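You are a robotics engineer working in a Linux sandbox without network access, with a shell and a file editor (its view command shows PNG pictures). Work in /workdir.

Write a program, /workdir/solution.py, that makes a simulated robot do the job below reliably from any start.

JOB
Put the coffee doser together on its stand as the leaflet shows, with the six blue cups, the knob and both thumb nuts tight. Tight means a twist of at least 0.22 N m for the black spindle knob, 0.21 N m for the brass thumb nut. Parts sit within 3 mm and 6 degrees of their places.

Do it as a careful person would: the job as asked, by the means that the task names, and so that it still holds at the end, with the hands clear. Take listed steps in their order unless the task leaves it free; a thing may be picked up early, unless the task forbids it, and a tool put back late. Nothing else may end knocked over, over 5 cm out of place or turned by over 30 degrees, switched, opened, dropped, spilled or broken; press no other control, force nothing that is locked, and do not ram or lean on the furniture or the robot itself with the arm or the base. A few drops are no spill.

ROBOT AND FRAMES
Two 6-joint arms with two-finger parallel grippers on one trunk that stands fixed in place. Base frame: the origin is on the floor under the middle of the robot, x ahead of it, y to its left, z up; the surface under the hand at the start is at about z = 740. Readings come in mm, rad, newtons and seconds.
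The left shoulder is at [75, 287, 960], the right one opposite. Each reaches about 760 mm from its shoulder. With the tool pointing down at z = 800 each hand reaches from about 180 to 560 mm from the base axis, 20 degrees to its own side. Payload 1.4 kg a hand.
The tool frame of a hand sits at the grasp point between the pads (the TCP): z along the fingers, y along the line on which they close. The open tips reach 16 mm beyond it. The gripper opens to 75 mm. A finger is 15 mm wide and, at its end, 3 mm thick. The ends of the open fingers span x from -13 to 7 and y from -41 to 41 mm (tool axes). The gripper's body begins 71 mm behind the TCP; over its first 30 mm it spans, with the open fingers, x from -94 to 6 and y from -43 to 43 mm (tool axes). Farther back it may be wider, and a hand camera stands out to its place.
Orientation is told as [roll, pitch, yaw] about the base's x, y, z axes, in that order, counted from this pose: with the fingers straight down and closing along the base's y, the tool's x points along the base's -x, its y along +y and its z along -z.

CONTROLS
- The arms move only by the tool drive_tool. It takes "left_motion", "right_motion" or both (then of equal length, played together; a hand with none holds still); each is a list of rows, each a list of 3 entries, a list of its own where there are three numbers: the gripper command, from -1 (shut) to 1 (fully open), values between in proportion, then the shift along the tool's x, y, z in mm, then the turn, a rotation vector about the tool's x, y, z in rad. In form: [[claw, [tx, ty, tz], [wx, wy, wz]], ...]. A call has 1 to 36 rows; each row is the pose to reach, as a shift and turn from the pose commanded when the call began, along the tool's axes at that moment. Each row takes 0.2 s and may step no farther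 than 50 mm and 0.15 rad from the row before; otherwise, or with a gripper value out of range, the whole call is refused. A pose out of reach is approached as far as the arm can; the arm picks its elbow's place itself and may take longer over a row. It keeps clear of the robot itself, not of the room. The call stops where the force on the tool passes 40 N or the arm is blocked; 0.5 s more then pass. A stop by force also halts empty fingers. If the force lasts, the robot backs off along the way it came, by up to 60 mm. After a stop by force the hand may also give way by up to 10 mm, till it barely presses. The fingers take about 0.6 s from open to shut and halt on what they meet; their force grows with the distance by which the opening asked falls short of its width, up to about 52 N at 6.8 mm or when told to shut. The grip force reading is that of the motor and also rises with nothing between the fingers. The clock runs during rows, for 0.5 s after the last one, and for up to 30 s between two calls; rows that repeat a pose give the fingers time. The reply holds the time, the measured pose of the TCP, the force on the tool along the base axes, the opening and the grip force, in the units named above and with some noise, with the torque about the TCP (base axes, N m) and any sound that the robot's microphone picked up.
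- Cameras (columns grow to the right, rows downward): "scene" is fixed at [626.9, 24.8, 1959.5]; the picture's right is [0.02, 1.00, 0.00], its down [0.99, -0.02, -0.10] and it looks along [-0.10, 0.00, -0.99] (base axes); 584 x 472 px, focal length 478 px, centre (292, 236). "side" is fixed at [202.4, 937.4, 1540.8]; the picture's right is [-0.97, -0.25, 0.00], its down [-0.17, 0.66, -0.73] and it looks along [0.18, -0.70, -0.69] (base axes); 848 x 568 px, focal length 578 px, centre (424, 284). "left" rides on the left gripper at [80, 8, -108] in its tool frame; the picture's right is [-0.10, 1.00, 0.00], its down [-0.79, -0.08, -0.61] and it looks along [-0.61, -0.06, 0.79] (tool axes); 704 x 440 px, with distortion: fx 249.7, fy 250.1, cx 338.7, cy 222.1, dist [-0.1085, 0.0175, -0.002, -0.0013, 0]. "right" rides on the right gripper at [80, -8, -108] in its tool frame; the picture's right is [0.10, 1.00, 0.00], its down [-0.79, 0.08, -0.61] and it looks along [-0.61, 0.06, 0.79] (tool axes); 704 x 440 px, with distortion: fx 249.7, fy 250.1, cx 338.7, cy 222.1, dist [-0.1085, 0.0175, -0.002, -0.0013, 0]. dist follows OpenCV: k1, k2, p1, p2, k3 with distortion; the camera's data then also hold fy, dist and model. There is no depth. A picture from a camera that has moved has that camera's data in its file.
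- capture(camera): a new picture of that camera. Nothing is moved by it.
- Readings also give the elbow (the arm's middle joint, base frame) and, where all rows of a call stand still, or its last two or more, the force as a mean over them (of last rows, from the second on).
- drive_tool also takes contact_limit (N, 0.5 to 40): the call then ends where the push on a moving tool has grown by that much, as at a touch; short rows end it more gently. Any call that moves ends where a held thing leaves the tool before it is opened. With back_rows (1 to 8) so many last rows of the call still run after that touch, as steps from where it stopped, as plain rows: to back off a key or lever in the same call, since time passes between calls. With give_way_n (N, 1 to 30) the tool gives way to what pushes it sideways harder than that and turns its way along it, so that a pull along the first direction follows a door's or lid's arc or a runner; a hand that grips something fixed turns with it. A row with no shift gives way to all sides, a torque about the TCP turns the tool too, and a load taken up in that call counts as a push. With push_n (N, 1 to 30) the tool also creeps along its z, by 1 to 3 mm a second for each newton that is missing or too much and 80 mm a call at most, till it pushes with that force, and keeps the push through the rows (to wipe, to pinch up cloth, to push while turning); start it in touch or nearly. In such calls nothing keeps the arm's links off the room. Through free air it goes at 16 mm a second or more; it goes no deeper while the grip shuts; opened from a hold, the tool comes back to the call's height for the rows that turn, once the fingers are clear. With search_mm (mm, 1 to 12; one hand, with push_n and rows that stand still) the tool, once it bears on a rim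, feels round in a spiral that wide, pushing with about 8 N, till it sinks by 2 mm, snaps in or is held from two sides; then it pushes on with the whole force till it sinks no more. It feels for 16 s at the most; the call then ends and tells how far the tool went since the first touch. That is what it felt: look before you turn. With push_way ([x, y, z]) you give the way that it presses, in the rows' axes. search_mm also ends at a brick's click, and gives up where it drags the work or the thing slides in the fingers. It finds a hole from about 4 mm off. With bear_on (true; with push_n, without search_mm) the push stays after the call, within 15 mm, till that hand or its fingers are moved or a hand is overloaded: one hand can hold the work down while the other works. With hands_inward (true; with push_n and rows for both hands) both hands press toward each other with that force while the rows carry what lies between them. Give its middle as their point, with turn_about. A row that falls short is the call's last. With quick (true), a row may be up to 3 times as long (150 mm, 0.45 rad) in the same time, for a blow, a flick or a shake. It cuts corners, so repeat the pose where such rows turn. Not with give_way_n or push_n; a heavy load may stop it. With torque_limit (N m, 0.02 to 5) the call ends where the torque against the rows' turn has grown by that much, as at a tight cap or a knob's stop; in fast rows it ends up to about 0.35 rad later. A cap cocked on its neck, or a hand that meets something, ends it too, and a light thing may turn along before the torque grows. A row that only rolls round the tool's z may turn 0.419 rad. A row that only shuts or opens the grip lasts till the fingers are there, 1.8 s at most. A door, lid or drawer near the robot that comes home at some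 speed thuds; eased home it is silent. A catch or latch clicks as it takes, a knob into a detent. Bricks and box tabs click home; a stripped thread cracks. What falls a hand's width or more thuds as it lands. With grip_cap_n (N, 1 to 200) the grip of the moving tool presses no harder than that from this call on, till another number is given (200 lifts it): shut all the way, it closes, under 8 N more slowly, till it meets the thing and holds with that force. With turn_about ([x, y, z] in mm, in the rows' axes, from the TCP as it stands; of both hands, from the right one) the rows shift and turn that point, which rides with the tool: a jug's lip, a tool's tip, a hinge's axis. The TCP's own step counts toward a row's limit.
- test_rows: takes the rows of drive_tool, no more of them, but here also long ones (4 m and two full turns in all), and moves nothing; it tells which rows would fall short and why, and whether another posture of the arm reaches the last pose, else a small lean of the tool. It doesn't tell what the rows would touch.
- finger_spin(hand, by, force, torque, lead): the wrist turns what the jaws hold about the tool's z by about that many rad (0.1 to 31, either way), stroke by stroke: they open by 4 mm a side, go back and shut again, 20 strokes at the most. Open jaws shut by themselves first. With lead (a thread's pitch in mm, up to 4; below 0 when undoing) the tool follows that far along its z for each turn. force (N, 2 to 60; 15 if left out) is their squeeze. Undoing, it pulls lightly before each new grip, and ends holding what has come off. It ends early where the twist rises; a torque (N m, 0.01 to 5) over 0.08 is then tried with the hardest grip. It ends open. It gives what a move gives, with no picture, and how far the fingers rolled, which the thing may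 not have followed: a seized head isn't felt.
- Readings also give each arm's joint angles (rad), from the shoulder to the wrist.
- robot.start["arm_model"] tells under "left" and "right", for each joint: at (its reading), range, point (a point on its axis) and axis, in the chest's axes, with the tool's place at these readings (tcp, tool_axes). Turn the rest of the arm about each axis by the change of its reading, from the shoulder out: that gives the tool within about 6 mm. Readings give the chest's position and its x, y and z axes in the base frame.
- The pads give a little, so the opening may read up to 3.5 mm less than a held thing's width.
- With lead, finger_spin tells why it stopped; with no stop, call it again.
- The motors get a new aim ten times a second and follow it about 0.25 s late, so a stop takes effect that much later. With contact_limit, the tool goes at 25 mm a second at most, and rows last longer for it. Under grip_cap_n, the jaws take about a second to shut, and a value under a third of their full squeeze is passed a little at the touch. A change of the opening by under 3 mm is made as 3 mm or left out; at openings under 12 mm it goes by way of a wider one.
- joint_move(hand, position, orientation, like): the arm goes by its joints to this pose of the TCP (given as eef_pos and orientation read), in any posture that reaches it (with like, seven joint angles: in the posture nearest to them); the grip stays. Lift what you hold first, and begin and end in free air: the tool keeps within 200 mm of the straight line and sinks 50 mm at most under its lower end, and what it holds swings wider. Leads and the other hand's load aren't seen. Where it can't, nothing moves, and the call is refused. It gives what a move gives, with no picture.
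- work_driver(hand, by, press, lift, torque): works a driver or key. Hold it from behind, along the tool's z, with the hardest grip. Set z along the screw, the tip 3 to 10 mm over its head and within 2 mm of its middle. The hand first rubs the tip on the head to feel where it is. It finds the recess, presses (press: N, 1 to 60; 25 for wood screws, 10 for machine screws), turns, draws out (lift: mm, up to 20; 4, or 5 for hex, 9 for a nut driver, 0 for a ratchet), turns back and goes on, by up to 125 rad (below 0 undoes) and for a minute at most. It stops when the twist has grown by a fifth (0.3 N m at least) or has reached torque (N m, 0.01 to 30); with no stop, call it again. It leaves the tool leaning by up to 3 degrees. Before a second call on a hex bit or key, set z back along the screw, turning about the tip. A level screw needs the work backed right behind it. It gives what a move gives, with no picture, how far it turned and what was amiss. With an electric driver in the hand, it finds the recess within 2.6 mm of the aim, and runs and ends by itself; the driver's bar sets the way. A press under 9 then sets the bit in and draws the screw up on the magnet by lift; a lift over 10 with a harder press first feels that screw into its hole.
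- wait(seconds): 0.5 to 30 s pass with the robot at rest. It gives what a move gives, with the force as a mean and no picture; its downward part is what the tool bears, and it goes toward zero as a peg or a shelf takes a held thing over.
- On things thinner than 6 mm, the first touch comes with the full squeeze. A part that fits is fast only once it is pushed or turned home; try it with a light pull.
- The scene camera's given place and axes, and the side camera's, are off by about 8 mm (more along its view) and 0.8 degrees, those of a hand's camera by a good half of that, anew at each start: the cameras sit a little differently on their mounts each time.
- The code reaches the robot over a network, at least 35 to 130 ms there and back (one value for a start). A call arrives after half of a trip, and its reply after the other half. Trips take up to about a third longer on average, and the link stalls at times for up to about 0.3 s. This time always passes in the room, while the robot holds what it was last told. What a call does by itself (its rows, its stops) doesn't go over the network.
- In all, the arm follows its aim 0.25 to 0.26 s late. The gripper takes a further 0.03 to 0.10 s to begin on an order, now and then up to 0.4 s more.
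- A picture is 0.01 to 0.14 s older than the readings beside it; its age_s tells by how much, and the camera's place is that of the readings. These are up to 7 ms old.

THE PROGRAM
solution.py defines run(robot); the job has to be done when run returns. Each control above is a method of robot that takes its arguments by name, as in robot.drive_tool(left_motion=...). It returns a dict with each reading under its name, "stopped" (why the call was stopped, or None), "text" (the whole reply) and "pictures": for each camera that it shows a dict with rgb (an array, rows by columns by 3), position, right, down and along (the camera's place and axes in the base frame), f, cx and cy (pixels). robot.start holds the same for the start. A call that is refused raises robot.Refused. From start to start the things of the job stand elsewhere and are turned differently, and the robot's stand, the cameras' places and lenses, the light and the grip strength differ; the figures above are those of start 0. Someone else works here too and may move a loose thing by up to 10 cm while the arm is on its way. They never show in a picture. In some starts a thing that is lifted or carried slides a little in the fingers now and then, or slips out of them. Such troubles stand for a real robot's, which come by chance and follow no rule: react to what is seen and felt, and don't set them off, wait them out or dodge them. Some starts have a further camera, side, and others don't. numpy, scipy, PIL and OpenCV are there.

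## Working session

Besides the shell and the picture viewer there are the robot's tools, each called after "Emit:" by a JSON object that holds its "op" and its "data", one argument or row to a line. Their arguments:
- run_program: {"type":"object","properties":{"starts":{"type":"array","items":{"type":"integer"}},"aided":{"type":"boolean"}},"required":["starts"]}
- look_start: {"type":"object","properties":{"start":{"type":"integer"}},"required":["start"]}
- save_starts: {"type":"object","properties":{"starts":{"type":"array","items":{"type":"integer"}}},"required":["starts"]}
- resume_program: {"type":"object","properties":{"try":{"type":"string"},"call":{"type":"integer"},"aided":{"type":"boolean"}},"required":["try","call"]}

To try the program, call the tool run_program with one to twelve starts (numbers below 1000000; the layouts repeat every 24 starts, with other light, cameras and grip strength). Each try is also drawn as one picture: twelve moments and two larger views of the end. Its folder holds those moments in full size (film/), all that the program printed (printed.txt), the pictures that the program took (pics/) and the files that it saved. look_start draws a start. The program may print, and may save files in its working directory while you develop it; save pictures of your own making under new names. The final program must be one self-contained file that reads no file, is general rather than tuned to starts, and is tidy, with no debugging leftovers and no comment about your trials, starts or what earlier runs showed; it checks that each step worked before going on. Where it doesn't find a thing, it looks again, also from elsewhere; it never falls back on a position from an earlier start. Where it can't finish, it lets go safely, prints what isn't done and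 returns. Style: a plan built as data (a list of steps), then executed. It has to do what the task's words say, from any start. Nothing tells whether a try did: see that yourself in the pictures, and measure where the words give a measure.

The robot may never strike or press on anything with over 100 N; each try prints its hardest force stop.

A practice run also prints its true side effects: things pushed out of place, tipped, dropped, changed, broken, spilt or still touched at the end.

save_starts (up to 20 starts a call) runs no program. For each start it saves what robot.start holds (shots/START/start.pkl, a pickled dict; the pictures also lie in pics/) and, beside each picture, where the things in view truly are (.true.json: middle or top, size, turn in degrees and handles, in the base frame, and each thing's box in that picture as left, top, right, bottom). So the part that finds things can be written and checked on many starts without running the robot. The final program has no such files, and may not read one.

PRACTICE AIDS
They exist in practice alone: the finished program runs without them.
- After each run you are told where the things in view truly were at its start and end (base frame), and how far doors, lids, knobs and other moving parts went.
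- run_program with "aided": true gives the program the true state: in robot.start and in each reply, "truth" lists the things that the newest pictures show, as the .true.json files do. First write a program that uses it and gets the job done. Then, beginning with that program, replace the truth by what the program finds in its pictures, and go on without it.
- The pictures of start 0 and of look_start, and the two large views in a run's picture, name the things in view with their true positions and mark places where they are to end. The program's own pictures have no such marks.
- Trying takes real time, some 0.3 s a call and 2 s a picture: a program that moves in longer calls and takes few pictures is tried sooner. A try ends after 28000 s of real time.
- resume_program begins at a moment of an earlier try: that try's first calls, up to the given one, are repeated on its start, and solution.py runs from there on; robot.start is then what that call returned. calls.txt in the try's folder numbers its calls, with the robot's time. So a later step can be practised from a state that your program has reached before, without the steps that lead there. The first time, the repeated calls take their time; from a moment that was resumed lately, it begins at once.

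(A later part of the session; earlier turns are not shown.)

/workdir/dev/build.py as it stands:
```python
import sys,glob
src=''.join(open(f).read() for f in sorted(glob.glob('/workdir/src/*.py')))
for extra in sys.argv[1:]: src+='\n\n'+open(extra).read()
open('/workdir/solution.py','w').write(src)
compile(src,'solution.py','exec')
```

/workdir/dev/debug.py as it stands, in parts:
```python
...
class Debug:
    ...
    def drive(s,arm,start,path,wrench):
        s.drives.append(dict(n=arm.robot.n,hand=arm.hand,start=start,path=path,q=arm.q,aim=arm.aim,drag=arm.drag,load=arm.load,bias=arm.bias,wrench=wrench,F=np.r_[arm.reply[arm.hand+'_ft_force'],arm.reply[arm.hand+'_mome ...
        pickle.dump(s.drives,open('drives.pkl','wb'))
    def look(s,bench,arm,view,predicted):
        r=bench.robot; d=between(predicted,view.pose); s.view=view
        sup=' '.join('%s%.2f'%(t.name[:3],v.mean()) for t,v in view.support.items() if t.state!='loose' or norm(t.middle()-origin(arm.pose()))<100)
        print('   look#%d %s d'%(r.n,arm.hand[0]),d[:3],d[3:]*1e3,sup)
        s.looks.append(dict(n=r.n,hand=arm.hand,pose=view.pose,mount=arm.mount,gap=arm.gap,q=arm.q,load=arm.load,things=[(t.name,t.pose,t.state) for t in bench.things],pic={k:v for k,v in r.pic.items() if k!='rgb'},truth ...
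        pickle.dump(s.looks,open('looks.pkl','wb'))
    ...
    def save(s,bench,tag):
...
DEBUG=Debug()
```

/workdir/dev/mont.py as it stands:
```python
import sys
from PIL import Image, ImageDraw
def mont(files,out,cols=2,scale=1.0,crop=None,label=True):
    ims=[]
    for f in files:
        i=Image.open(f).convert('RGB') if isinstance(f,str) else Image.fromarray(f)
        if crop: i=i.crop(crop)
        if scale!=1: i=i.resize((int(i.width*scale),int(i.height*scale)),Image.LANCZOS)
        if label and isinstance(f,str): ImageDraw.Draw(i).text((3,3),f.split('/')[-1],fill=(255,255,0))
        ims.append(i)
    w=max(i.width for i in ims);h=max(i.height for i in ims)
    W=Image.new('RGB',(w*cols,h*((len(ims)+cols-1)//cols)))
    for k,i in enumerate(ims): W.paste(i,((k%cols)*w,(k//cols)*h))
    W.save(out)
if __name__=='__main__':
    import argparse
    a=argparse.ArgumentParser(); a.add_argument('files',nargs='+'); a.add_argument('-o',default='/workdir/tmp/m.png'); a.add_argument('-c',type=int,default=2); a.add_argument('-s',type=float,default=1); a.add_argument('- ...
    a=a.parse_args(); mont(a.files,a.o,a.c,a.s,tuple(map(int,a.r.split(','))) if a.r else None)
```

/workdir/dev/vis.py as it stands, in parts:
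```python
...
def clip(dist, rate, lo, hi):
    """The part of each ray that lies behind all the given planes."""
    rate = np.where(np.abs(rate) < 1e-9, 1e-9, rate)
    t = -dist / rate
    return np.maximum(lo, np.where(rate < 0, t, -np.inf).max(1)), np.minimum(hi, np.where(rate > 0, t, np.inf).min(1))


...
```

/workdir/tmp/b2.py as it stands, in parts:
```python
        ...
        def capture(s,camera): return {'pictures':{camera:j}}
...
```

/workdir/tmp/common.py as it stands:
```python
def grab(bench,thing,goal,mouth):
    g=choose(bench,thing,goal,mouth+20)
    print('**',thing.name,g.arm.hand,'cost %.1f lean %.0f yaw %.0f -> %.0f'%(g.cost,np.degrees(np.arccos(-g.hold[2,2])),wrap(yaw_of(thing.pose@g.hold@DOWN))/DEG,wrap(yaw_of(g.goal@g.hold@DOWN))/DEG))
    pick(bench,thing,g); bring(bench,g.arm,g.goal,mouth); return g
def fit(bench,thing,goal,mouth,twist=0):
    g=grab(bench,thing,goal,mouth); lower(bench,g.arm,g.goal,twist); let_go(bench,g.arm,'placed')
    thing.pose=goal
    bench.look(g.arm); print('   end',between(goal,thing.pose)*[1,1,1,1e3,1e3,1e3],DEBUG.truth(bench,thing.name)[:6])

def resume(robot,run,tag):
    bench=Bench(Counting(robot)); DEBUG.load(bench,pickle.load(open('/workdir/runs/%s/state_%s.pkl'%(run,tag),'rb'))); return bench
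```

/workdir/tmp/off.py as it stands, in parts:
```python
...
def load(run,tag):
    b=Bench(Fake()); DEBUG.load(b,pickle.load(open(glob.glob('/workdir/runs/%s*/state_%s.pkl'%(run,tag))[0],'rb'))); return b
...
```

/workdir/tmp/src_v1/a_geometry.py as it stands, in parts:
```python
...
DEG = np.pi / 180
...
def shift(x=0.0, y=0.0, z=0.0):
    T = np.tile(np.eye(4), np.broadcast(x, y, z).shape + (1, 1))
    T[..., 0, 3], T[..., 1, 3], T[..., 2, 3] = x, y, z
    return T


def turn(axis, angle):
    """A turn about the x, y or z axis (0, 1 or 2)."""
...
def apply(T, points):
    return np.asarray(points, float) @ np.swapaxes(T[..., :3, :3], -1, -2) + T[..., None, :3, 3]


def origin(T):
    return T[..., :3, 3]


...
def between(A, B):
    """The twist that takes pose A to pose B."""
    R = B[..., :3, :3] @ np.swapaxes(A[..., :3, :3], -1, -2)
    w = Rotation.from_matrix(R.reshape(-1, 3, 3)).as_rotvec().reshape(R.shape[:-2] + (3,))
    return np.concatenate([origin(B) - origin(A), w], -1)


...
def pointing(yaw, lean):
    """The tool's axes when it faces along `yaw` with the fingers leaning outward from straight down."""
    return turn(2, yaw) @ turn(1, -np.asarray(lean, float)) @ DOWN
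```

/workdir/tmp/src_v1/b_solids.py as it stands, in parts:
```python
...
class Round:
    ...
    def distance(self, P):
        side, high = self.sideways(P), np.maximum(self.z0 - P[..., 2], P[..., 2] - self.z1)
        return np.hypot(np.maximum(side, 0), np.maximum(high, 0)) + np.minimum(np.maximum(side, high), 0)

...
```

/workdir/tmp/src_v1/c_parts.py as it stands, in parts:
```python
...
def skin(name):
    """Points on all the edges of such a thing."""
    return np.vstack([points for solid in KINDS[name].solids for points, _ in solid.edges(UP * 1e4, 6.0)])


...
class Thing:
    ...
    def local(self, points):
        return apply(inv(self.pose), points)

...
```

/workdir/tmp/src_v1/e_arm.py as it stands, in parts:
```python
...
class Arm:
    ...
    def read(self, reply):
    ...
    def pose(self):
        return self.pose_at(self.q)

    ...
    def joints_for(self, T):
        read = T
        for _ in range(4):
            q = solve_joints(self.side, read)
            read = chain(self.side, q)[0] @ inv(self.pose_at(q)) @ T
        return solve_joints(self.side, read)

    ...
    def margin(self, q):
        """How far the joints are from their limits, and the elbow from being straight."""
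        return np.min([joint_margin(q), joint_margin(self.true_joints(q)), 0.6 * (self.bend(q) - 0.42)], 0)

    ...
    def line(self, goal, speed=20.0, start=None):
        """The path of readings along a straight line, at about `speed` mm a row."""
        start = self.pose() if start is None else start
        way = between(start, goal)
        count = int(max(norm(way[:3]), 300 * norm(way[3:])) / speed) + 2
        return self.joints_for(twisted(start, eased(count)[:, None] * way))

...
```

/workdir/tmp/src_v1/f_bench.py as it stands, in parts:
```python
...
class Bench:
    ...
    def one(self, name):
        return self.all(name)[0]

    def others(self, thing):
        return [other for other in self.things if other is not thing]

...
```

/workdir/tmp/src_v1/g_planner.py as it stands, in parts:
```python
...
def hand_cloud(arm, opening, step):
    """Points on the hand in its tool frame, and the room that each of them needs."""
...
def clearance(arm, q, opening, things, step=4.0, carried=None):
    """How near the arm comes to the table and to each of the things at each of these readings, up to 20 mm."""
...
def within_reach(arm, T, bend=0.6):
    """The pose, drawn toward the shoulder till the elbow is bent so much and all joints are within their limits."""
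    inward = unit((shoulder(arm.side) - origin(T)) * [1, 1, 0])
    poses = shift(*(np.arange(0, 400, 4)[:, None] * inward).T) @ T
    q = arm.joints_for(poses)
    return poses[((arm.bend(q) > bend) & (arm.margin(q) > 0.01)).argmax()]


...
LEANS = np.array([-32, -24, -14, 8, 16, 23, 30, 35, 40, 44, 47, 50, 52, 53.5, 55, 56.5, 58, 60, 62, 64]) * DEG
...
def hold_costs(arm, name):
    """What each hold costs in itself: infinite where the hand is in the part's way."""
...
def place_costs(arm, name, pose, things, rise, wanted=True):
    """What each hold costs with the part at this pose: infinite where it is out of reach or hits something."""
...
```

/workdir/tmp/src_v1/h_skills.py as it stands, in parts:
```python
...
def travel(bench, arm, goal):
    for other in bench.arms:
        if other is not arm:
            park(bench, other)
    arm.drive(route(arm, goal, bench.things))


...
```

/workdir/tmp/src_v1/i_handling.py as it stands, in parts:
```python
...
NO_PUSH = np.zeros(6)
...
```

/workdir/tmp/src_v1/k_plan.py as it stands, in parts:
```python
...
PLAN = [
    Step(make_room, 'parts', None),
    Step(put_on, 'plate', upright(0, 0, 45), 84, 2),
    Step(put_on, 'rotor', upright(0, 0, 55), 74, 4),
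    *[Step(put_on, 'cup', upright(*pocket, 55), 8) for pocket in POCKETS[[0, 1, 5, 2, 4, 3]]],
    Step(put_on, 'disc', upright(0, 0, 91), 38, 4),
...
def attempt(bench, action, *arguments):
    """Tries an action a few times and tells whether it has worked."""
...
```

```bash
cd /workdir; cat dev/lib.py | head -30; ls runs | grep -E "start(18|42|66|114|138|210|258|282|306|402)$"; python3 tmp/d7.py 041_start210 041_start258; ls tmp/*.py | tr '\n' ' '
```

```text
import glob,sys,pickle,json,time
sys.path.insert(0,'/workdir/dev')
for _f in sorted(glob.glob('/workdir/src/*.py')): exec(compile(open(_f).read(),_f,'exec'))
from mont import mont
np.set_printoptions(precision=2,suppress=True,linewidth=190)
NAMES={'white wear plate':'plate','cup rotor':'rotor','blue dosing cup':'cup','gold top disc':'disc','black spacer':'spacer','hopper bridge':'bridge','clear hopper':'hopper','hopper lid':'lid','black spindle knob':'knob','brass thumb nut':'nut'}
def truth(s):
    seen={}
    for f in glob.glob(f'/workdir/shots/{s%24}/pics/*.true.json'):
        for t in json.load(open(f))['things']: seen[(t['name'],tuple(t['centre']))]=t
    return [(NAMES[n],np.array(c),t['yaw']) for (n,c),t in seen.items()]
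def draw(view,things,scale=1.5,crop=None,label=False,gamma=0.7):
    im=(255*(view.rgb/255.)**gamma).astype(np.uint8)
    im=cv2.resize(im,None,fx=scale,fy=scale,interpolation=cv2.INTER_CUBIC)
    for t in things:
        P,_=visible_edges(view,t,things)
        if not len(P): continue
        uv=np.round((view.pixels(apply(t.pose,P))+.5)*scale-.5).astype(int)
        col=(255,0,255) if t.state=='held' else (255,255,0)
        for u,v in uv: im[v:v+(2 if scale>=2.5 else 1),u:u+2]=col
        if label: cv2.putText(im,t.name,tuple(int(a) for a in uv.max(0)),0,.4,(255,0,0))
    if crop: im=im[int(crop[1]*scale):int(crop[3]*scale),int(crop[0]*scale):int(crop[2]*scale)]
    return np.ascontiguousarray(im)
019_start66
020_start66
021_start66
036_start210
038_start210
039_start210
040_start210
040_start258
041_start210
041_start258
041_start282
041_start306
042_start402
041_start210 [573.5   55.53 740.  ] [707.25  79.33 740.  ] rel [[133.9   22.93  -0.  ]]
lean 40.0 unreachable; best margin -0.349 q3 0.240 true 0.814 own ok 180
lean 44.0 unreachable; best margin -0.342 q3 0.240 true 0.797 own ok 180
lean 47.0 unreachable; best margin -0.335 q3 0.240 true 0.781 own ok 180
lean 50.0 unreachable; best margin -0.328 q3 0.240 true 0.764 own ok 180
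lean 52.0 unreachable; best margin -0.323 q3 0.240 true 0.752 own ok 180
lean 53.5 unreachable; best margin -0.080 q3 0.506 true 0.819 own ok 180
lean 55.0 unreachable; best margin 0.015 q3 0.621 true 0.873 own ok 180
lean 56.5 (9, 0) 340 gap -5.8 table 5.8 q3 0.70 true 0.92 ['s0 -5.8 tool[109, -1, -125]', 's2 -4.8 tool[75, -4, -120]', 's9 -0.5 tool[8, 45, -101]'] err [ -6.74  -0.21  15.14 -23.21 -90.29  38.97]
lean 58.0 (9, 3.3) 330 gap -6.7 table 1.3 q3 0.74 true 0.95 ['s0 -6.7 tool[106, -1, -127]', 's2 -3.9 tool[8, -40, -41]', 's9 -0.8 tool[-25, 24, -126]'] err [ -6.81   0.33  15.12 -20.41 -88.4   39.35]
lean 60.0 (9, 3.3) 330 gap -6.2 table -4.7 q3 0.82 true 1.00 ['s0 -6.2 tool[88, 21, -108]', 's2 -5.0 tool[8, -40, -41]', 's9 -2.4 tool[-25, 24, -126]'] err [ -7.19   0.46  15.75 -21.33 -87.86  39.3 ]
lean 62.0 (9, 0) 340 gap -7.2 table -10.6 q3 0.91 true 1.06 ['s0 -7.2 tool[86, 9, -125]', 's2 -5.5 tool[8, -43, -45]', 's7 1.4 tool[8, 39, -87]', 's9 -4.4 tool[3, 41, -101]'] err [ -7.86   0.15  16.85 -26.04 -88.79  38.78]
lean 64.0 (9, 3.3) 340 gap -10.9 table -16.5 q3 0.97 true 1.09 ['s0 -10.9 tool[86, 9, -125]', 's2 -7.4 tool[8, -43, -45]', 's7 -1.8 tool[8, 39, -87]', 's9 -2.7 tool[8, 45, -101]'] err [ -8.47   0.07  17.54 -28.82 -88.97  38.36]
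041_start258 [544.52  51.06 740.  ] [677.87  75.34 740.  ] rel [[133.6   22.91  -0.  ]]
lean 40.0 unreachable; best margin -0.349 q3 0.240 true 0.814 own ok 180
lean 44.0 unreachable; best margin -0.341 q3 0.240 true 0.796 own ok 180
lean 47.0 unreachable; best margin -0.335 q3 0.240 true 0.780 own ok 180
lean 50.0 unreachable; best margin -0.328 q3 0.240 true 0.763 own ok 180
lean 52.0 unreachable; best margin -0.322 q3 0.240 true 0.751 own ok 180
lean 53.5 unreachable; best margin -0.085 q3 0.498 true 0.812 own ok 180
lean 55.0 unreachable; best margin 0.014 q3 0.618 true 0.868 own ok 180
lean 56.5 (9, 3.3) 330 gap -4.6 table 7.0 q3 0.67 true 0.90 ['s0 -4.6 tool[109, -3, -127]', 's2 -2.8 tool[8, -38, -40]', 's9 -1.5 tool[-25, 24, -138]'] err [-36.41  -3.54  14.35 -17.87 -87.94  37.77]
lean 58.0 (9, 0) 340 gap -6.6 table 2.5 q3 0.77 true 0.96 ['s0 -6.6 tool[101, 13, -119]', 's2 -5.7 tool[75, -7, -122]', 's9 -1.4 tool[8, 45, -101]'] err [-36.81  -3.99  15.21 -21.73 -88.59  37.19]
lean 60.0 (9, 3.3) 330 gap -6.7 table -3.6 q3 0.82 true 0.99 ['s0 -6.7 tool[91, 19, -112]', 's2 -5.3 tool[8, -40, -41]', 's9 -2.7 tool[-25, 24, -126]'] err [-37.03  -3.33  15.24 -19.12 -86.53  37.72]
lean 62.0 (9, 0) 340 gap -6.6 table -9.6 q3 0.91 true 1.05 ['s0 -6.6 tool[90, 19, -122]', 's2 -5.7 tool[75, -7, -122]', 's7 1.3 tool[8, 39, -87]', 's9 -4.5 tool[3, 41, -101]'] err [-37.67  -3.75  16.17 -23.37 -87.05  37.  ]
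lean 64.0 (9, 3.3) 340 gap -11.8 table -15.6 q3 0.97 true 1.09 ['s0 -11.8 tool[86, 7, -127]', 's2 -7.7 tool[56, 4, -135]', 's7 -2.0 tool[8, 39, -87]', 's9 -2.7 tool[8, 45, -101]'] err [-38.27  -3.88  16.72 -25.82 -86.96  36.49]
tmp/a1.py tmp/b1.py tmp/b2.py tmp/b3.py tmp/b4.py tmp/b5.py tmp/c1.py tmp/c2.py tmp/c3.py tmp/c4.py tmp/c5.py tmp/c6.py tmp/common.py tmp/d1.py tmp/d10.py tmp/d2.py tmp/d3.py tmp/d4.py tmp/d5.py tmp/d6.py tmp/d7.py tmp/d8.py tmp/d9.py tmp/e.py tmp/e1.py tmp/e11a.py tmp/e2.py tmp/e3.py tmp/e4.py tmp/e5.py tmp/e6.py tmp/e7.py tmp/e8.py tmp/e9.py tmp/e_tight.py tmp/ed1.py tmp/f1.py tmp/f2.py tmp/final.py tmp/final_v1.py tmp/full.py tmp/g1.py tmp/g2.py tmp/g3.py tmp/g4.py tmp/h1.py tmp/h2.py tmp/h3.py tmp/h4.py tmp/h5.py tmp/h6.py tmp/k.py tmp/k1.py tmp/k2.py tmp/k3.py tmp/k4.py tmp/l1.py tmp/l2.py tmp/l3.py tmp/lay.py tmp/off.py tmp/p1.py tmp/p2.py tmp/p5.py tmp/p6.py tmp/p7.py tmp/q1.py tmp/q2.py tmp/q3.py tmp/q4.py tmp/q5.py tmp/r1.py tmp/r2.py tmp/r3.py tmp/r4.py tmp/r5.py tmp/r6.py tmp/r7.py tmp/scn.py tmp/t1.py tmp/t2.py tmp/t3.py tmp/t4.py tmp/v1.py tmp/x.py tmp/x1.py tmp/x2.py tmp/x3.py tmp/x4.py tmp/x5.py tmp/x6.py 
```

```bash
cd /workdir; cat > tmp/m1.py <<'E'
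exec(open('/workdir/tmp/off.py').read())
b=load(sys.argv[1],'ready'); part=b.one('knob'); arm=b.arms[0]; S=b.one('stand')
rng=np.random.default_rng(0)
def tools(X,at):
    lean,yaw,roll,ahead,z=X.T
    R=turn(2,yaw*DEG)@turn(0,roll*DEG)@pointing(0,lean*DEG)
    # the higher finger's tip middle at height z, `ahead` beyond the axis
    tips=np.stack([apply(R,[(-1,s*19.5,14.6)])[:,0] for s in(1,-1)],1)
    mid=tips.mean(1); hi=tips[:,:,2].max(1)
    T=R.copy(); T[:,:3,3]=at+np.c_[ahead*np.cos(yaw*DEG)-mid[:,0],ahead*np.sin(yaw*DEG)-mid[:,1],z-hi]
    return T
def score(X,at,op=48):
    T=tools(X,at); q=arm.joints_for(T); m=np.minimum(arm.margin(q),arm.margin(arm.joints_for(shift(z=25)@T))+0.02)
    g=np.full(len(X),-50.); ok=m>0.03
    if ok.any(): g[ok]=(clearance(arm,q[ok],op,[S])+[2,0]).min(1)
    return np.where(ok,g,-50+m*10),q
def best(at,ahead,zmax,rollmax):
    lo,hi=np.array([40,-50,-rollmax,ahead,8]),np.array([66,20,rollmax+1e-6,ahead+8,zmax])
    X=lo+(hi-lo)*rng.random((1500,5))
    for sc in(.1,.05,.03,.015):
        s,_=score(X,at); top=X[np.argsort(-s)[:10]]
        X=np.clip(np.vstack([top,(top[:,None]+sc*(hi-lo)*rng.normal(size=(10,30,5))).reshape(-1,5)]),lo,hi)
    s,q=score(X,at); i=s.argmax()
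    P,room=hand_cloud(arm,48,4.0); L=S.local(apply(tools(X[i:i+1],at)[0],P)); out=[]
    for k,so in enumerate(S.solids):
        d=so.distance(L)-room; j=d.argmin()
        if d[j]<s[i]+2: out.append('s%d %.1f tool%s'%(k,d[j],P[j].round().astype(int).tolist()))
    return '%.1f'%s[i],X[i].round(1),'q3 %.2f'%q[i][2],out
at=origin(part.pose)
for ahead,zmax,roll in[(3,18,0),(0,18,0),(-4,18,0),(-8,18,0),(-12,18,0),(0,19,25),(-6,19,25),(-15,22,0),(-15,22,40)]:
    print(ahead,zmax,roll,*best(at,ahead,zmax,roll),flush=True)
for x,y in[(115,23),(115,35),(115,50),(115,10),(134,35),(134,50),(134,10),(115,130),(115,150),(115,170)]:
    print((x,y),*best(apply(S.pose,[(x,y,0)])[0],2,18,0),flush=True)
E
time python3 tmp/m1.py 041_start210
```

```text
3 18 0 -5.8 [ 57.1 -25.3   0.    4.8  17. ] q3 0.69 ['s0 -5.8 tool[97, 22, -119]', 's2 -5.6 tool[8, -42, -45]']
0 18 0 -3.9 [ 54.8 -21.1   0.    1.5  17.9] q3 0.65 ['s0 -3.9 tool[109, -1, -125]', 's2 -3.8 tool[8, -39, -41]']
-4 18 0 -4.4 [ 54.6 -21.1   0.    0.8  17. ] q3 0.65 ['s0 -4.3 tool[109, -1, -125]', 's2 -4.4 tool[8, -39, -41]']
-8 18 0 -3.6 [ 53.4 -19.4   0.   -2.7  18. ] q3 0.65 ['s2 -3.6 tool[8, -37, -40]', 's9 -3.6 tool[8, 45, -101]']
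-12 18 0 -4.2 [ 52.6 -20.2   0.   -5.7  18. ] q3 0.65 ['s2 -4.2 tool[8, -37, -38]', 's9 -4.2 tool[3, 41, -101]']
0 19 25 -3.1 [ 54.5 -20.2  -2.2   0.   18.5] q3 0.65 ['s0 -3.0 tool[109, -1, -125]', 's2 -3.1 tool[8, -37, -40]']
-6 19 25 -2.7 [ 53.9 -20.   -3.6  -2.5  18.3] q3 0.66 ['s0 -1.9 tool[109, -1, -125]', 's2 -2.7 tool[8, -37, -40]', 's9 -1.7 tool[8, 32, -101]']
-15 22 0 -2.2 [ 51.1 -17.8   0.  -11.7  22. ] q3 0.68 ['s2 -2.2 tool[83, -3, -114]', 's9 -1.5 tool[3, 41, -101]']
-15 22 40 -2.4 [ 54.  -20.6  -3.5  -7.2  21.5] q3 0.75 ['s2 -2.1 tool[8, -33, -34]', 's9 -2.4 tool[-2, 32, -101]']
(115, 23) -5.4 [ 52.2 -19.8   0.   10.   18. ] q3 0.67 ['s2 -5.4 tool[8, -33, -34]', 's9 -3.5 tool[8, 45, -101]']
(115, 35) -4.0 [ 50.4 -17.2   0.    8.9  18. ] q3 0.66 ['s2 -4.0 tool[8, -38, -35]', 's9 -3.1 tool[8, 39, -87]']
(115, 50) -2.4 [ 48.2 -22.5   0.    4.2  17.9] q3 0.67 ['s2 -2.4 tool[8, -38, -35]', 's9 -2.1 tool[8, 15, -89]']
(115, 10) -6.6 [ 52.  -24.1   0.    5.8  17.9] q3 0.65 ['s2 -6.6 tool[7, -30, -32]']
(134, 35) -3.9 [ 54.  -15.6   0.    2.   15.7] q3 0.66 ['s0 -3.6 tool[109, -1, -125]', 's2 -3.9 tool[8, -42, -45]', 's9 -2.8 tool[3, 41, -101]']
(134, 50) -2.3 [ 52.7 -17.3   0.    2.   18. ] q3 0.67 ['s9 -2.3 tool[-2, 24, -101]']
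(134, 10) -5.8 [ 57.3 -27.8   0.    2.5  17.3] q3 0.65 ['s0 -5.8 tool[97, 22, -119]', 's2 -5.6 tool[8, -39, -41]']
(115, 130) 7.5 [ 49.3 -34.6   0.    9.9  18. ] q3 0.72 ['s0 7.5 tool[7, -26, 8]', 's7 7.6 tool[0, -45, -53]']
(115, 150) 12.4 [ 45.1 -19.    0.   10.   18. ] q3 0.72 ['s0 12.4 tool[7, -26, 3]', 's7 12.5 tool[8, -45, -51]']
(115, 170) 16.0 [ 41.4 -12.1   0.    2.   18. ] q3 0.68 ['s0 16.3 tool[6, -26, 13]']
real	0m26.943s
user	0m43.040s
sys	0m2.304s
```

```bash
cd /workdir; for r in 041_start210 041_start258 041_start282 041_start306 040_start210; do echo == $r; awk '/state ready/{f=1} f' runs/$r/log.txt | grep -A14 "pick knob" | cut -c1-230 | head -24; grep -c Trouble runs/$r/log.txt; done
```

```text
== 041_start210
** pick knob [707.2  79.3 740. ] left cost 14.6 lean 53 yaw -23 -> 37 [-8.   3.4 28.9] to [375. 530. 740.] tilt 0 -> 0 t 121
   wide 0.5227148883582057 0.7617315234199443
   look#43 l d [-4.5  0.6  1. ] [-5.5 -7.5 -2. ] sta0.76 kno0.63
   wide 0.1578914044249796 0.7493247987409247
   surprise [-18.8   6.3   2.1   4.4   7.8  -2.3]
   wide 0.21909978300807154 0.7069582723669169
   look#47 l d [-17.7   5.5   2.3] [ 5.  -0.7  5.3] sta0.71 kno0.72
Trouble: a move of the left arm was refused: row 1 steps farther than a row can; nothing moved
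   route lacks -0.2940681585335774
   find holder [(1.28, [503.2, -24.1, 740.0], 0)]
== state s01 call 54 t 202.7
** pick plate [634.4 322.3 740. ] left cost 1.4 lean 40 yaw -11 -> -30 [-6.1  3.5 26.9] to [573.5  55.5 785. ] tilt 0 -> 0 t 203
   wide 0.5241600367622284 0.7481849081606603
   look#57 l d [ 4.9 -2.1  0.9] [-2.2  3.1  4.9] sta0.75 pla0.77
   look#59 l d [ 0.1  0.  -0.1] [-2.6 -0.6 -0.6] sta0.79 pla0.77
7
== 041_start258
** pick knob [677.9  75.3 740. ] left cost 15.1 lean 53 yaw -23 -> 37 [-8.   3.4 28.9] to [340. 530. 740.] tilt 0 -> 0 t 121
   wide 0.40248061674398666 0.652180769687013
   look#43 l d [-4.9  0.8  1. ] [-3.8 -8.7 -2.5] sta0.65 kno0.55
   wide 0.12276868137631713 0.44683711197125586
   surprise [-25.3  11.    0.7  14.9 -24.8 -21.2]
   wide 0.14295390687994156 0.6530480375460024
   look#47 l d [-26.3   9.5   3.2] [-0.5  1.1 -1.4] sta0.65 kno0.71
Trouble: a move of the left arm was refused: row 1 steps farther than a row can; nothing moved
   find holder [(1.29, [606.5, -239.0, 740.0], 0)]
== state s01 call 54 t 201.4
** pick plate [604.7 318.  740. ] left cost 1.4 lean 40 yaw -11 -> -29 [-6.1  3.5 26.9] to [544.5  51.1 785. ] tilt 0 -> 0 t 201
   wide 0.41190449781927857 0.6393729838486713
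   look#57 l d [ 7.8 -4.6  0.4] [-3.3  3.2  3.7] sta0.64 pla0.70
   look#59 l d [ 0.2  1.  -0.3] [-3.  -2.4  1. ] sta0.67 pla0.71
   settle [-1.1 -0.2 -0.1 25.7  9.5  9.5]
8
== 041_start282
** pick knob [724.3  52.6 740. ] left cost 23.6 lean 55 yaw -27 -> 33 [-7.9  4.  28.7] to [410. 495. 740.] tilt 0 -> 0 t 121
   wide 0.4528293572958664 0.6989052415098532
   look#44 l d [-4.7  2.   0.8] [-3.8 -5.6 -0.8] sta0.70 kno0.61
   wide 0.32126453950647715 None
   look#46 l d [-0.3  0.1  0.4] [4.  9.9 0.6] sta0.32 kno0.26
   [47 drive_tool] stops so far: 1, the hardest at 40 N | stopped in row 2 (left hand): the force on the tool passed its limit at 40 N (the readings are from after the stop); the commanded pose is now the measured one
Trouble: the left arm was stopped: stopped in row 2 (left hand): the force on the tool passed its limit at 40 N (the readings are from after the stop); the commanded pose is now the measured one
   [48 drive_tool] stops so far: 1, the hardest at 40 N
   [49 joint_move] stops so far: 1, the hardest at 40 N
   [50 joint_move] stops so far: 1, the hardest at 40 N
   [51 drive_tool] stops so far: 2, the hardest at 40 N | stopped in row 7 (left hand): the force on the tool passed its limit at 40 N (the readings are from after the stop); the commanded pose is now the measured one
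Trouble: the left arm was stopped: stopped in row 7 (left hand): the force on the tool passed its limit at 40 N (the readings are from after the stop); the commanded pose is now the measured one
   [52 drive_tool] stops so far: 2, the hardest at 40 N
   [53 joint_move] stops so far: 2, the hardest at 40 N
   [54 joint_move] stops so far: 2, the hardest at 40 N
9
== 041_start306
** pick knob [710.7  74.2 740. ] left cost 21.3 lean 55 yaw -27 -> 43 [-7.9  4.  28.7] to [375. 530. 740.] tilt 0 -> 0 t 119
   wide 0.44962774883550666 0.7252421735160773
   look#44 l d [-4.6  0.8  0.2] [-3.3 -6.6 -4.2] sta0.73 kno0.62
   wide 0.12565850900757788 0.7254072651843689
   surprise [ -9.8   4.2  21.6 -17.3 -60.1  -0.7]
   wide 0.1805301003569307 0.7104479977175284
   look#48 l d [-28.8  10.4   3. ] [ 1.2 -0.2 -6.3] sta0.71 kno0.72
Trouble: a move of the left arm was refused: row 1 steps farther than a row can; nothing moved
   find holder [(1.25, [633.9, -238.0, 740.0], 0)]
== state s01 call 55 t 200.2
** pick plate [642.4 318.6 740. ] left cost 1.4 lean 40 yaw -13 -> -31 [-6.1  3.5 26.9] to [576.6  53.1 785. ] tilt 0 -> 0 t 200
   wide 0.45901221866445774 0.7106127936457683
   look#58 l d [ 7.  -3.5  0.7] [-4.1  3.5  2.4] sta0.71 pla0.76
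   look#60 l d [-0.2  0.1 -0.3] [-0.4 -1.1  1.8] sta0.76 pla0.78
   settle [ 0.8 -0.2  1.3  6.6 -1.4  5.3]
7
== 040_start210
7
```

```bash
cd /workdir; for r in 041_start210 041_start258 041_start282 041_start306; do grep "state ready" runs/$r/log.txt; ls runs/$r/pics | head -8 | tr '\n' ' '; echo; done
cat > tmp/t5.py <<'E'
exec(open('/workdir/tmp/common.py').read())
def knob_hold(lean,yaw,roll,ahead,z):
    R=turn(2,yaw*DEG)@turn(0,roll*DEG)@pointing(0,lean*DEG)
    tips=apply(R,[(-1,19.5,14.6),(-1,-19.5,14.6)]); mid=tips.mean(0)
    return shift(ahead*np.cos(yaw*DEG)-mid[0],ahead*np.sin(yaw*DEG)-mid[1],z-tips[:,2].max())@R
def run(robot):
    bench=resume(robot,RUN,'ready'); arm=bench.arms[0]; k=bench.one('knob'); S=bench.one('stand')
    H=knob_hold(55,-21,0,1,17); arm.opening=60
    def goal(h): return shift(*origin(k.pose))@shift(z=h)@H
    travel(bench,arm,within_reach(arm,goal(40))); bench.look(arm); bench.look(arm)
    for h in (25,15,10,7,4,2,0,-2,-4,-6,-8):
        arm.drive(arm.line(goal(h),3),48,wrench=NO_PUSH if h<12 else None,rest=3)
        bench.look(arm)
        P,room=hand_cloud(arm,48,3.0); L=S.local(apply(arm.pose(),P)); out=[]
        for n,so in enumerate(S.solids):
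            d=so.distance(L); j=d.argmin()
            if d[j]<5: out.append('s%d %.1f tool%s'%(n,d[j],P[j].round().astype(int).tolist()))
        print('h',h,between(goal(h),arm.pose())*[1,1,1,1e3,1e3,1e3],'q3 %.3f'%arm.q[2],arm.reply['left_ft_force'],arm.reply['left_moment']*10,(arm.aim-arm.q)*1e3,out)
        if h in(4,0,-8):
            try: bench.robot.capture(camera='side')
            except Exception as e: pass
    arm.drive(arm.line(goal(30),3))
RUN='041_start210'
E
python3 dev/build.py dev/debug.py tmp/t5.py
```

```text
== state ready call 39 t 120.8
000_left.json 000_left.png 000_right.json 000_right.png 000_scene.json 000_scene.png 000_side.json 000_side.png 
== state ready call 39 t 121.2
000_left.json 000_left.png 000_right.json 000_right.png 000_scene.json 000_scene.png 000_side.json 000_side.png 
== state ready call 40 t 120.9
000_left.json 000_left.png 000_right.json 000_right.png 000_scene.json 000_scene.png 000_side.json 000_side.png 
== state ready call 40 t 119.0
000_left.json 000_left.png 000_right.json 000_right.png 000_scene.json 000_scene.png 000_side.json 000_side.png 
```

Emit:
{"op": "resume_program", "data": {
  "try": "041_start210",
  "call": 39,
  "aided": true
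}}

```text
start 210: the program ran to its end; ended at 259 s after 46 calls; force stops 0; side effects: none; picture: runs/043_start210/film.png
truly, at the start (base frame, mm): white wear plate middle [631.0, 321.0, 751.0], turned -72.0 degrees; cup rotor middle [427.0, 256.0, 758.0], turned -83.0 degrees; blue dosing cup middle [420.0, -406.0, 762.0], turned 170.0 degrees; blue dosing cup middle [487.0, -319.0, 762.0], turned -3.0 degrees; blue dosing cup middle [372.0, -21.0, 762.0], turned -111.0 degrees; blue dosing cup middle [570.0, -407.0, 762.0], turned -73.0 degrees; blue dosing cup middle [349.0, -286.0, 762.0], turned -142.0 degrees; blue dosing cup middle [412.0, -118.0, 762.0], turned 15.0 degrees; gold top disc middle [529.0, 462.0, 752.0], turned -99.0 degrees; black spacer middle [403.0, 128.0, 762.0], turned -152.0 degrees; black spacer middle [441.0, 74.0, 762.0], turned -117.0 degrees; hopper bridge middle [588.0, -125.0, 746.0], turned 1.0 degrees; clear hopper middle [628.0, -235.0, 788.0], turned -90.0 degrees; hopper lid middle [784.0, -313.0, 755.0], turned -62.0 degrees; black spindle knob middle [702.0, 78.0, 751.0], turned 84.0 degrees; brass thumb nut middle [310.0, -21.0, 747.0], turned 166.0 degrees
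truly, at the end (base frame, mm): white wear plate middle [631.0, 321.0, 751.0], turned -72.0 degrees; cup rotor middle [427.0, 256.0, 758.0], turned -83.0 degrees; blue dosing cup middle [420.0, -406.0, 762.0], turned 170.0 degrees; blue dosing cup middle [487.0, -319.0, 762.0], turned -3.0 degrees; blue dosing cup middle [372.0, -21.0, 762.0], turned -111.0 degrees; blue dosing cup middle [570.0, -407.0, 762.0], turned -73.0 degrees; blue dosing cup middle [349.0, -286.0, 762.0], turned -142.0 degrees; blue dosing cup middle [412.0, -118.0, 762.0], turned 15.0 degrees; gold top disc middle [529.0, 462.0, 752.0], turned -99.0 degrees; black spacer middle [403.0, 128.0, 762.0], turned -152.0 degrees; black spacer middle [441.0, 74.0, 762.0], turned -117.0 degrees; hopper bridge middle [588.0, -125.0, 746.0], turned 1.0 degrees; clear hopper middle [628.0, -235.0, 788.0], turned -90.0 degrees; hopper lid middle [784.0, -313.0, 755.0], turned -62.0 degrees; black spindle knob middle [702.0, 78.0, 751.0], turned 84.0 degrees; brass thumb nut middle [310.0, -21.0, 747.0], turned 166.0 degrees
9, -1, -125]', 's2 -0.1 tool[8, -37, -37]', 's9 -0.9 tool[4, 39, -101]']
   wide 0.2493247159737958 0.738117823679257
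   surprise [-18.3   5.7   1.4  -1.1   0.7  -3.6]
   wide 0.2523065697687158 0.7364905435664659
   look#68 l d [-18.2   5.7   1.4] [-1.3  0.5 -3. ] sta0.74 kno0.78
h 0 [ -8.7   2.7  13.4 -26.1 -60.1   3. ] q3 0.314 [-1.0, 1.0, 4.0] [-0.05, 0.03, 0.04, -0.05, 0.03, 0.04, -0.05, 0.03, 0.04, -0.05, 0.03, 0.04, -0.05, 0.03, 0.04, -0.05, 0.03, 0.04, -0.05, 0.03, 0.04, -0.05, 0.03, 0.04, -0.05, 0.03, 0.04, -0.05, 0.03, 0.04] [  6.7  47.4 -13.7 101.7 -11.3  -3.2] ['s0 -1.8 tool[109, -1, -125]', 's2 -0.6 tool[7, -34, -23]', 's9 -2.5 tool[-14, 42, -101]']
   look#72 l d [-1.7  0.4  0.4] [-1.3 -2.8  1.9] sta0.75 kno0.78
h -2 [ -7.8   2.4  15.5 -29.2 -84.5   4.2] q3 0.374 [-1.5, 0.3, 4.1] [-0.09, 0.06, 0.03, -0.09, 0.06, 0.03, -0.09, 0.06, 0.03, -0.09, 0.06, 0.03, -0.09, 0.06, 0.03, -0.09, 0.06, 0.03, -0.09, 0.06, 0.03, -0.09, 0.06, 0.03, -0.09, 0.06, 0.03, -0.09, 0.06, 0.03] [  7.6  76.3 -74.  154.3   4.2 -11.9] ['s0 -5.6 tool[109, -1, -125]', 's2 -0.3 tool[7, -35, -27]', 's9 -2.1 tool[-14, 42, -101]']
   look#75 l d [-0.1  0.1 -0.1] [ 0.5 -0.  -0.4] sta0.75 kno0.78
h -4 [ -7.7   1.9  17.7 -22.7 -83.8   2.1] q3 0.305 [2.3, -0.1, 4.2] [-0.08, 0.15, -0.01, -0.08, 0.15, -0.01, -0.08, 0.15, -0.01, -0.08, 0.15, -0.01, -0.08, 0.15, -0.01, -0.08, 0.15, -0.01, -0.08, 0.15, -0.01, -0.08, 0.15, -0.01, -0.08, 0.15, -0.01, -0.08, 0.15, -0.01] [  5.6  48.4  -4.9 113.4  -5.2  -8.5] ['s0 -4.9 tool[109, -1, -125]', 's2 -0.2 tool[7, -35, -27]', 's9 -2.7 tool[-14, 42, -101]']
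   wide 0.1861887074316276 0.23970322417670534
   look#78 l d [ 0.2  0.3 -0.1] [ 0.9 -0.6 -0.1] sta0.19 kno0.08
h -6 [ -3.5   2.8  45.9 -36.5 -96.9  -6.3] q3 0.246 [-1.7, 0.8, 11.1] [0.22, 1.09, -0.12, 0.22, 1.09, -0.12, 0.22, 1.09, -0.12, 0.22, 1.09, -0.12, 0.22, 1.09, -0.12, 0.22, 1.09, -0.12, 0.22, 1.09, -0.12, 0.22, 1.09, -0.12, 0.22, 1.09, -0.12, 0.22, 1.09, -0.12] [11.2 68.2 54.  51.4  4.4 -4.4] ['s2 4.4 tool[93, -2, -106]', 's9 -0.4 tool[-7, 42, -101]']
   look#82 l d [ 1.  -0.1 -0.2] [-0.2 -0.1  0.3] sta0.75 kno0.80
h -8 [ -7.    4.4  20.3 -26.4 -78.7  14.1] q3 0.330 [3.1, 0.4, 4.8] [0.01, 0.4, -0.06, 0.01, 0.4, -0.06, 0.01, 0.4, -0.06, 0.01, 0.4, -0.06, 0.01, 0.4, -0.06, 0.01, 0.4, -0.06, 0.01, 0.4, -0.06, 0.01, 0.4, -0.06, 0.01, 0.4, -0.06, 0.01, 0.4, -0.06] [  8.4  67.  -29.8 116.   -0.1  -9.5] ['s0 -5.7 tool[109, -1, -125]', 's2 -0.8 tool[7, -35, -27]', 's9 -1.7 tool[-14, 42, -101]']
```

```bash
cd /workdir; sed -E 's/(\[-?[0-9.]+, -?[0-9.]+, -?[0-9.]+), (-?[0-9.]+, ){26}-?[0-9.]+\]/\1]/' runs/043_start210/printed.txt | cut -c1-260; ls runs/043_start210/pics | grep side
```

```text
   wide 0.5203795301343368 0.7325430789784829
   look#42 l d [-1.3 -1.4  1.1] [-4.9 -8.5 -4.2] sta0.73 kno0.70
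   look#43 l d [-0.  0. -0.] [0.2 0.5 0. ] sta0.73 kno0.68
   wide 0.3778252298954054 0.6512829054182855
   look#45 l d [-4.3  2.9  0.8] [3.6 1.9 3.4] sta0.65 kno0.75
h 25 [-4.7  4.4  3.5  5.4  2.4  8.6] q3 0.623 [0.4, -0.6, 1.0] [0.02, 0.05, 0.0] [ -7.4  25.1 -14.1   3.2   5.3   3.4] ['s2 4.0 tool[87, -3, -110]', 's9 -2.4 tool[4, 39, -101]']
   wide 0.20354863927504294 0.7491081311945407
   surprise [-11.2   3.7   0.2   0.6   4.8  -3.4]
   wide 0.18062634476174363 0.7511427721082473
   look#49 l d [-11.3   3.8   0.3] [ 0.4  4.5 -4. ] sta0.75 kno0.78
h 15 [-7.3  5.5 -5.7  1.7 13.4 -1.9] q3 0.463 [4.7, -0.9, 0.4] [0.0, 0.1, 0.04] [ 3.1 -2.8 17.8 -9.2 -8.8  3.7] ['s2 -0.5 tool[7, -35, -27]', 's9 -1.1 tool[1, 39, -101]']
   wide 0.33748308165530544 0.738462812723318
   surprise [-17.1   6.2   1.5  -2.4  -3.5   1.9]
   wide 0.33677457847798703 0.7386193186164637
   look#53 l d [-17.2   6.1   1.4] [-2.5 -4.7  3.3] sta0.74 kno0.79
h 10 [-12.    5.8   4.1 -24.  -49.8   9.7] q3 0.305 [4.0, -0.8, 0.8] [-0.07, 0.18, 0.02] [ 7.3 29.  -4.5 80.4  8.1 -3.9] ['s0 0.6 tool[109, -1, -125]', 's2 -0.2 tool[7, -34, -23]', 's9 -2.8 tool[-21, 42, -101]']
   look#56 l d [-1.8  0.6  0.5] [-1.6 -1.   0.3] sta0.73 kno0.81
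h 7 [-12.3   7.4   7.8 -12.3 -65.1  13.9] q3 0.321 [1.2, 0.5, 1.2] [-0.11, 0.0, 0.1] [  7.7  35.9 -21.1 110.6  -9.5  -8. ] ['s0 -0.3 tool[109, -1, -125]', 's2 -0.3 tool[7, -34, -23]', 's9 -2.1 tool[-21, 42, -101]']
   look#59 l d [ 2.8 -0.6  0.2] [-1.1  0.9 -0.8] sta0.58 kno0.80
h 4 [-10.9   5.8   9.2 -13.6 -55.1   6.5] q3 0.414 [-6.4, 2.6, 4.2] [-0.08, 0.0, 0.05] [   8.    96.6 -114.   144.3  -17.    -6.6] ['s0 -0.4 tool[109, -1, -125]', 's2 -1.5 tool[7, -34, -23]', 's9 -3.1 tool[-21, 42, -101]']
   wide 0.27620043715329495 0.5097933833830698
   surprise [-12.9  -5.7   0.3  -6.3  14.7  14.1]
   wide 0.25741887827236326 0.7172419660151047
   look#64 l d [16.7 -5.7 -1.4] [ 5.6 -1.7  8.9] sta0.72 kno0.84
h 2 [  3.3   1.8   3.6   1.5 -22.1   7.6] q3 0.300 [-3.3, 2.8, 5.9] [-0.17, -0.02, -0.14] [10.  44.3  0.5 45.2 -6.5  0.5] ['s0 -2.1 tool[109, -1, -125]', 's2 -0.1 tool[8, -37, -37]', 's9 -0.9 tool[4, 39, -101]']
   wide 0.2493247159737958 0.738117823679257
   surprise [-18.3   5.7   1.4  -1.1   0.7  -3.6]
   wide 0.2523065697687158 0.7364905435664659
   look#68 l d [-18.2   5.7   1.4] [-1.3  0.5 -3. ] sta0.74 kno0.78
h 0 [ -8.7   2.7  13.4 -26.1 -60.1   3. ] q3 0.314 [-1.0, 1.0, 4.0] [-0.05, 0.03, 0.04] [  6.7  47.4 -13.7 101.7 -11.3  -3.2] ['s0 -1.8 tool[109, -1, -125]', 's2 -0.6 tool[7, -34, -23]', 's9 -2.5 tool[-14, 42, -101]']
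   look#72 l d [-1.7  0.4  0.4] [-1.3 -2.8  1.9] sta0.75 kno0.78
h -2 [ -7.8   2.4  15.5 -29.2 -84.5   4.2] q3 0.374 [-1.5, 0.3, 4.1] [-0.09, 0.06, 0.03] [  7.6  76.3 -74.  154.3   4.2 -11.9] ['s0 -5.6 tool[109, -1, -125]', 's2 -0.3 tool[7, -35, -27]', 's9 -2.1 tool[-14, 42, -101]']
   look#75 l d [-0.1  0.1 -0.1] [ 0.5 -0.  -0.4] sta0.75 kno0.78
h -4 [ -7.7   1.9  17.7 -22.7 -83.8   2.1] q3 0.305 [2.3, -0.1, 4.2] [-0.08, 0.15, -0.01] [  5.6  48.4  -4.9 113.4  -5.2  -8.5] ['s0 -4.9 tool[109, -1, -125]', 's2 -0.2 tool[7, -35, -27]', 's9 -2.7 tool[-14, 42, -101]']
   wide 0.1861887074316276 0.23970322417670534
   look#78 l d [ 0.2  0.3 -0.1] [ 0.9 -0.6 -0.1] sta0.19 kno0.08
h -6 [ -3.5   2.8  45.9 -36.5 -96.9  -6.3] q3 0.246 [-1.7, 0.8, 11.1] [0.22, 1.09, -0.12] [11.2 68.2 54.  51.4  4.4 -4.4] ['s2 4.4 tool[93, -2, -106]', 's9 -0.4 tool[-7, 42, -101]']
   look#82 l d [ 1.  -0.1 -0.2] [-0.2 -0.1  0.3] sta0.75 kno0.80
h -8 [ -7.    4.4  20.3 -26.4 -78.7  14.1] q3 0.330 [3.1, 0.4, 4.8] [0.01, 0.4, -0.06] [  8.4  67.  -29.8 116.   -0.1  -9.5] ['s0 -5.7 tool[109, -1, -125]', 's2 -0.8 tool[7, -35, -27]', 's9 -1.7 tool[-14, 42, -101]']
080_side.json
080_side.png
091_side.json
091_side.png
108_side.json
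108_side.png
```

```bash
cd /workdir; cat > tmp/m2.py <<'E'
exec(open('/workdir/tmp/off.py').read())
b=load(sys.argv[1],'ready'); part=b.one('knob'); arm=b.arms[0]; S=b.one('stand')
for t in b.things: print(t.name,S.local([origin(t.pose)])[0].round(),end='; ')
print()
# where can it be taken
own=hold_costs(arm,'knob'); things=b.others(part)
print('     ',*['%5d'%y for y in range(60,200,15)])
for x in (116,125,134,145):
    print('%5d'%x,*['%5.1f'%(own+place_costs(arm,'knob',S.pose@shift(x,y),things,25)).min() for y in range(60,200,15)],flush=True)
hop=b.one('hopper'); own=hold_costs(arm,'hopper'); things=[t for t in things if t is not hop]
for tilt in (0,10,20,30,40,50):
    R=turn(2,-15*DEG)@turn(1,-tilt*DEG); P=apply(R,skin('hopper'))
    tot=0; row=[]
    for x,y in[(140,-18),(136,10),(132,40),(128,70),(124,100),(121,125)]:
        T=shift(*(apply(S.pose,[(x,y,3-P[:,2].min())])[0]-apply(R,[(0,0,10)])[0]*[1,1,0]))@R
        c=own+place_costs(arm,'hopper',T,things,15); tot=tot+c
        W=apply(T,skin('hopper'))
        i=np.unravel_index(c.argmin(),c.shape)
        row.append('%.1f(%.0f,%d,%d|%.0f)'%(c.min(),LEANS[i[0]]/DEG,i[1],i[2]*10,min(t.distance(W).min() for t in things)))
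    i=np.unravel_index(tot.argmin(),tot.shape)
    print(tilt,*row,'all %.1f'%tot.min(),LEANS[i[0]]/DEG,i[1],i[2]*10,flush=True)
E
time python3 tmp/m2.py 041_start210
```

```text
trunk [-577.  -57. -740.]; stand [-0.  0.  0.]; leaflet [204. -37.  -0.]; plate [ 63. 266.  -0.]; disc [-38. 408.  -0.]; rotor [-141.  200.    0.]; bridge [  20. -180.    0.]; lid [ 217. -372.   -0.]; cup [-196.  -76.    0.]; cup [-156. -173.    0.]; cup [  -1. -466.    0.]; cup [ -84. -376.    0.]; cup [-224. -344.    0.]; cup [-152. -463.    0.]; red cup [ -31. -252.    0.]; red cup [-160. -316.    0.]; knob [134.  23.  -0.]; nut [-127.  -43.    0.]; nut [-258.  -76.    0.]; spacer [-165.   74.    0.]; spacer [-128.   19.    0.]; hopper [  62. -292.    6.]; 
         60    75    90   105   120   135   150   165   180   195
  116   inf   inf   inf   inf   7.6   4.7   3.1   2.3   3.2   5.0
  125   inf   inf   inf   inf   8.8   4.3   2.9   2.3   2.8   4.1
  134   inf   inf   inf   inf   8.0   4.4   2.9   2.7   2.7   3.6
  145   inf   inf   inf   inf   9.6   5.6   3.5   3.2   3.1   3.9
0 inf(-32,0,0|27) 8.3(62,1,330|23) 7.7(58,1,0|20) 7.6(58,1,10|16) 6.7(55,0,0|12) 2.8(47,0,20|9) all inf -32.0 0 0
10 7.3(50,0,10|23) 3.2(47,1,350|20) 2.6(47,1,0|19) 2.8(47,1,20|15) 1.5(44,0,0|11) 1.0(40,0,20|8) all inf -32.0 0 0
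20 2.2(35,0,20|13) 1.8(40,0,40|11) 1.5(35,1,10|14) 1.4(40,1,20|14) 0.6(35,0,0|6) 0.4(30,0,20|8) all inf -32.0 0 0
30 1.3(23,0,30|4) 2.2(23,0,60|1) 1.2(23,1,10|5) 1.1(35,1,40|5) 0.2(23,0,10|-1) 0.1(23,0,10|7) all inf -32.0 0 0
40 0.9(23,0,320|0) 1.5(16,0,320|-4) 0.7(16,1,30|-0) 0.4(23,1,350|-7) 0.1(23,0,10|-3) 0.1(23,0,10|3) all inf -32.0 0 0
50 0.7(16,0,320|-8) 1.0(8,0,310|-8) 0.8(16,1,50|-5) 0.7(8,1,0|-9) 0.2(16,0,350|-4) 0.2(16,0,350|-0) all inf -32.0 0 0
real	0m27.226s
user	0m40.697s
sys	0m1.483s
```

```bash
cd /workdir; grep "== state" runs/041_start210/log.txt | tail -2; cat > tmp/t6.py <<'E'
exec(open('/workdir/tmp/common.py').read())
def run(robot):
    out=sys.stdout; sys.stdout=open('log.txt','w',buffering=1)
    try:
        bench=resume(robot,'041_start210','s12'); bench.denied=[]
        for i,step in list(enumerate(PLAN))[14:]:
            if not attempt(bench,step.action,step): break
            DEBUG.save(bench,'s%02d'%(i+1))
        attempt(bench,recover)
    finally:
        sys.stdout=out; print(''.join(l for l in open('log.txt') if l.startswith(('Trouble','Not done','END','**','==')))[:2500])
E
python3 dev/build.py dev/debug.py tmp/t6.py
```

```text
== state s11 call 321 t 722.3
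== state s12 call 358 t 792.4
```

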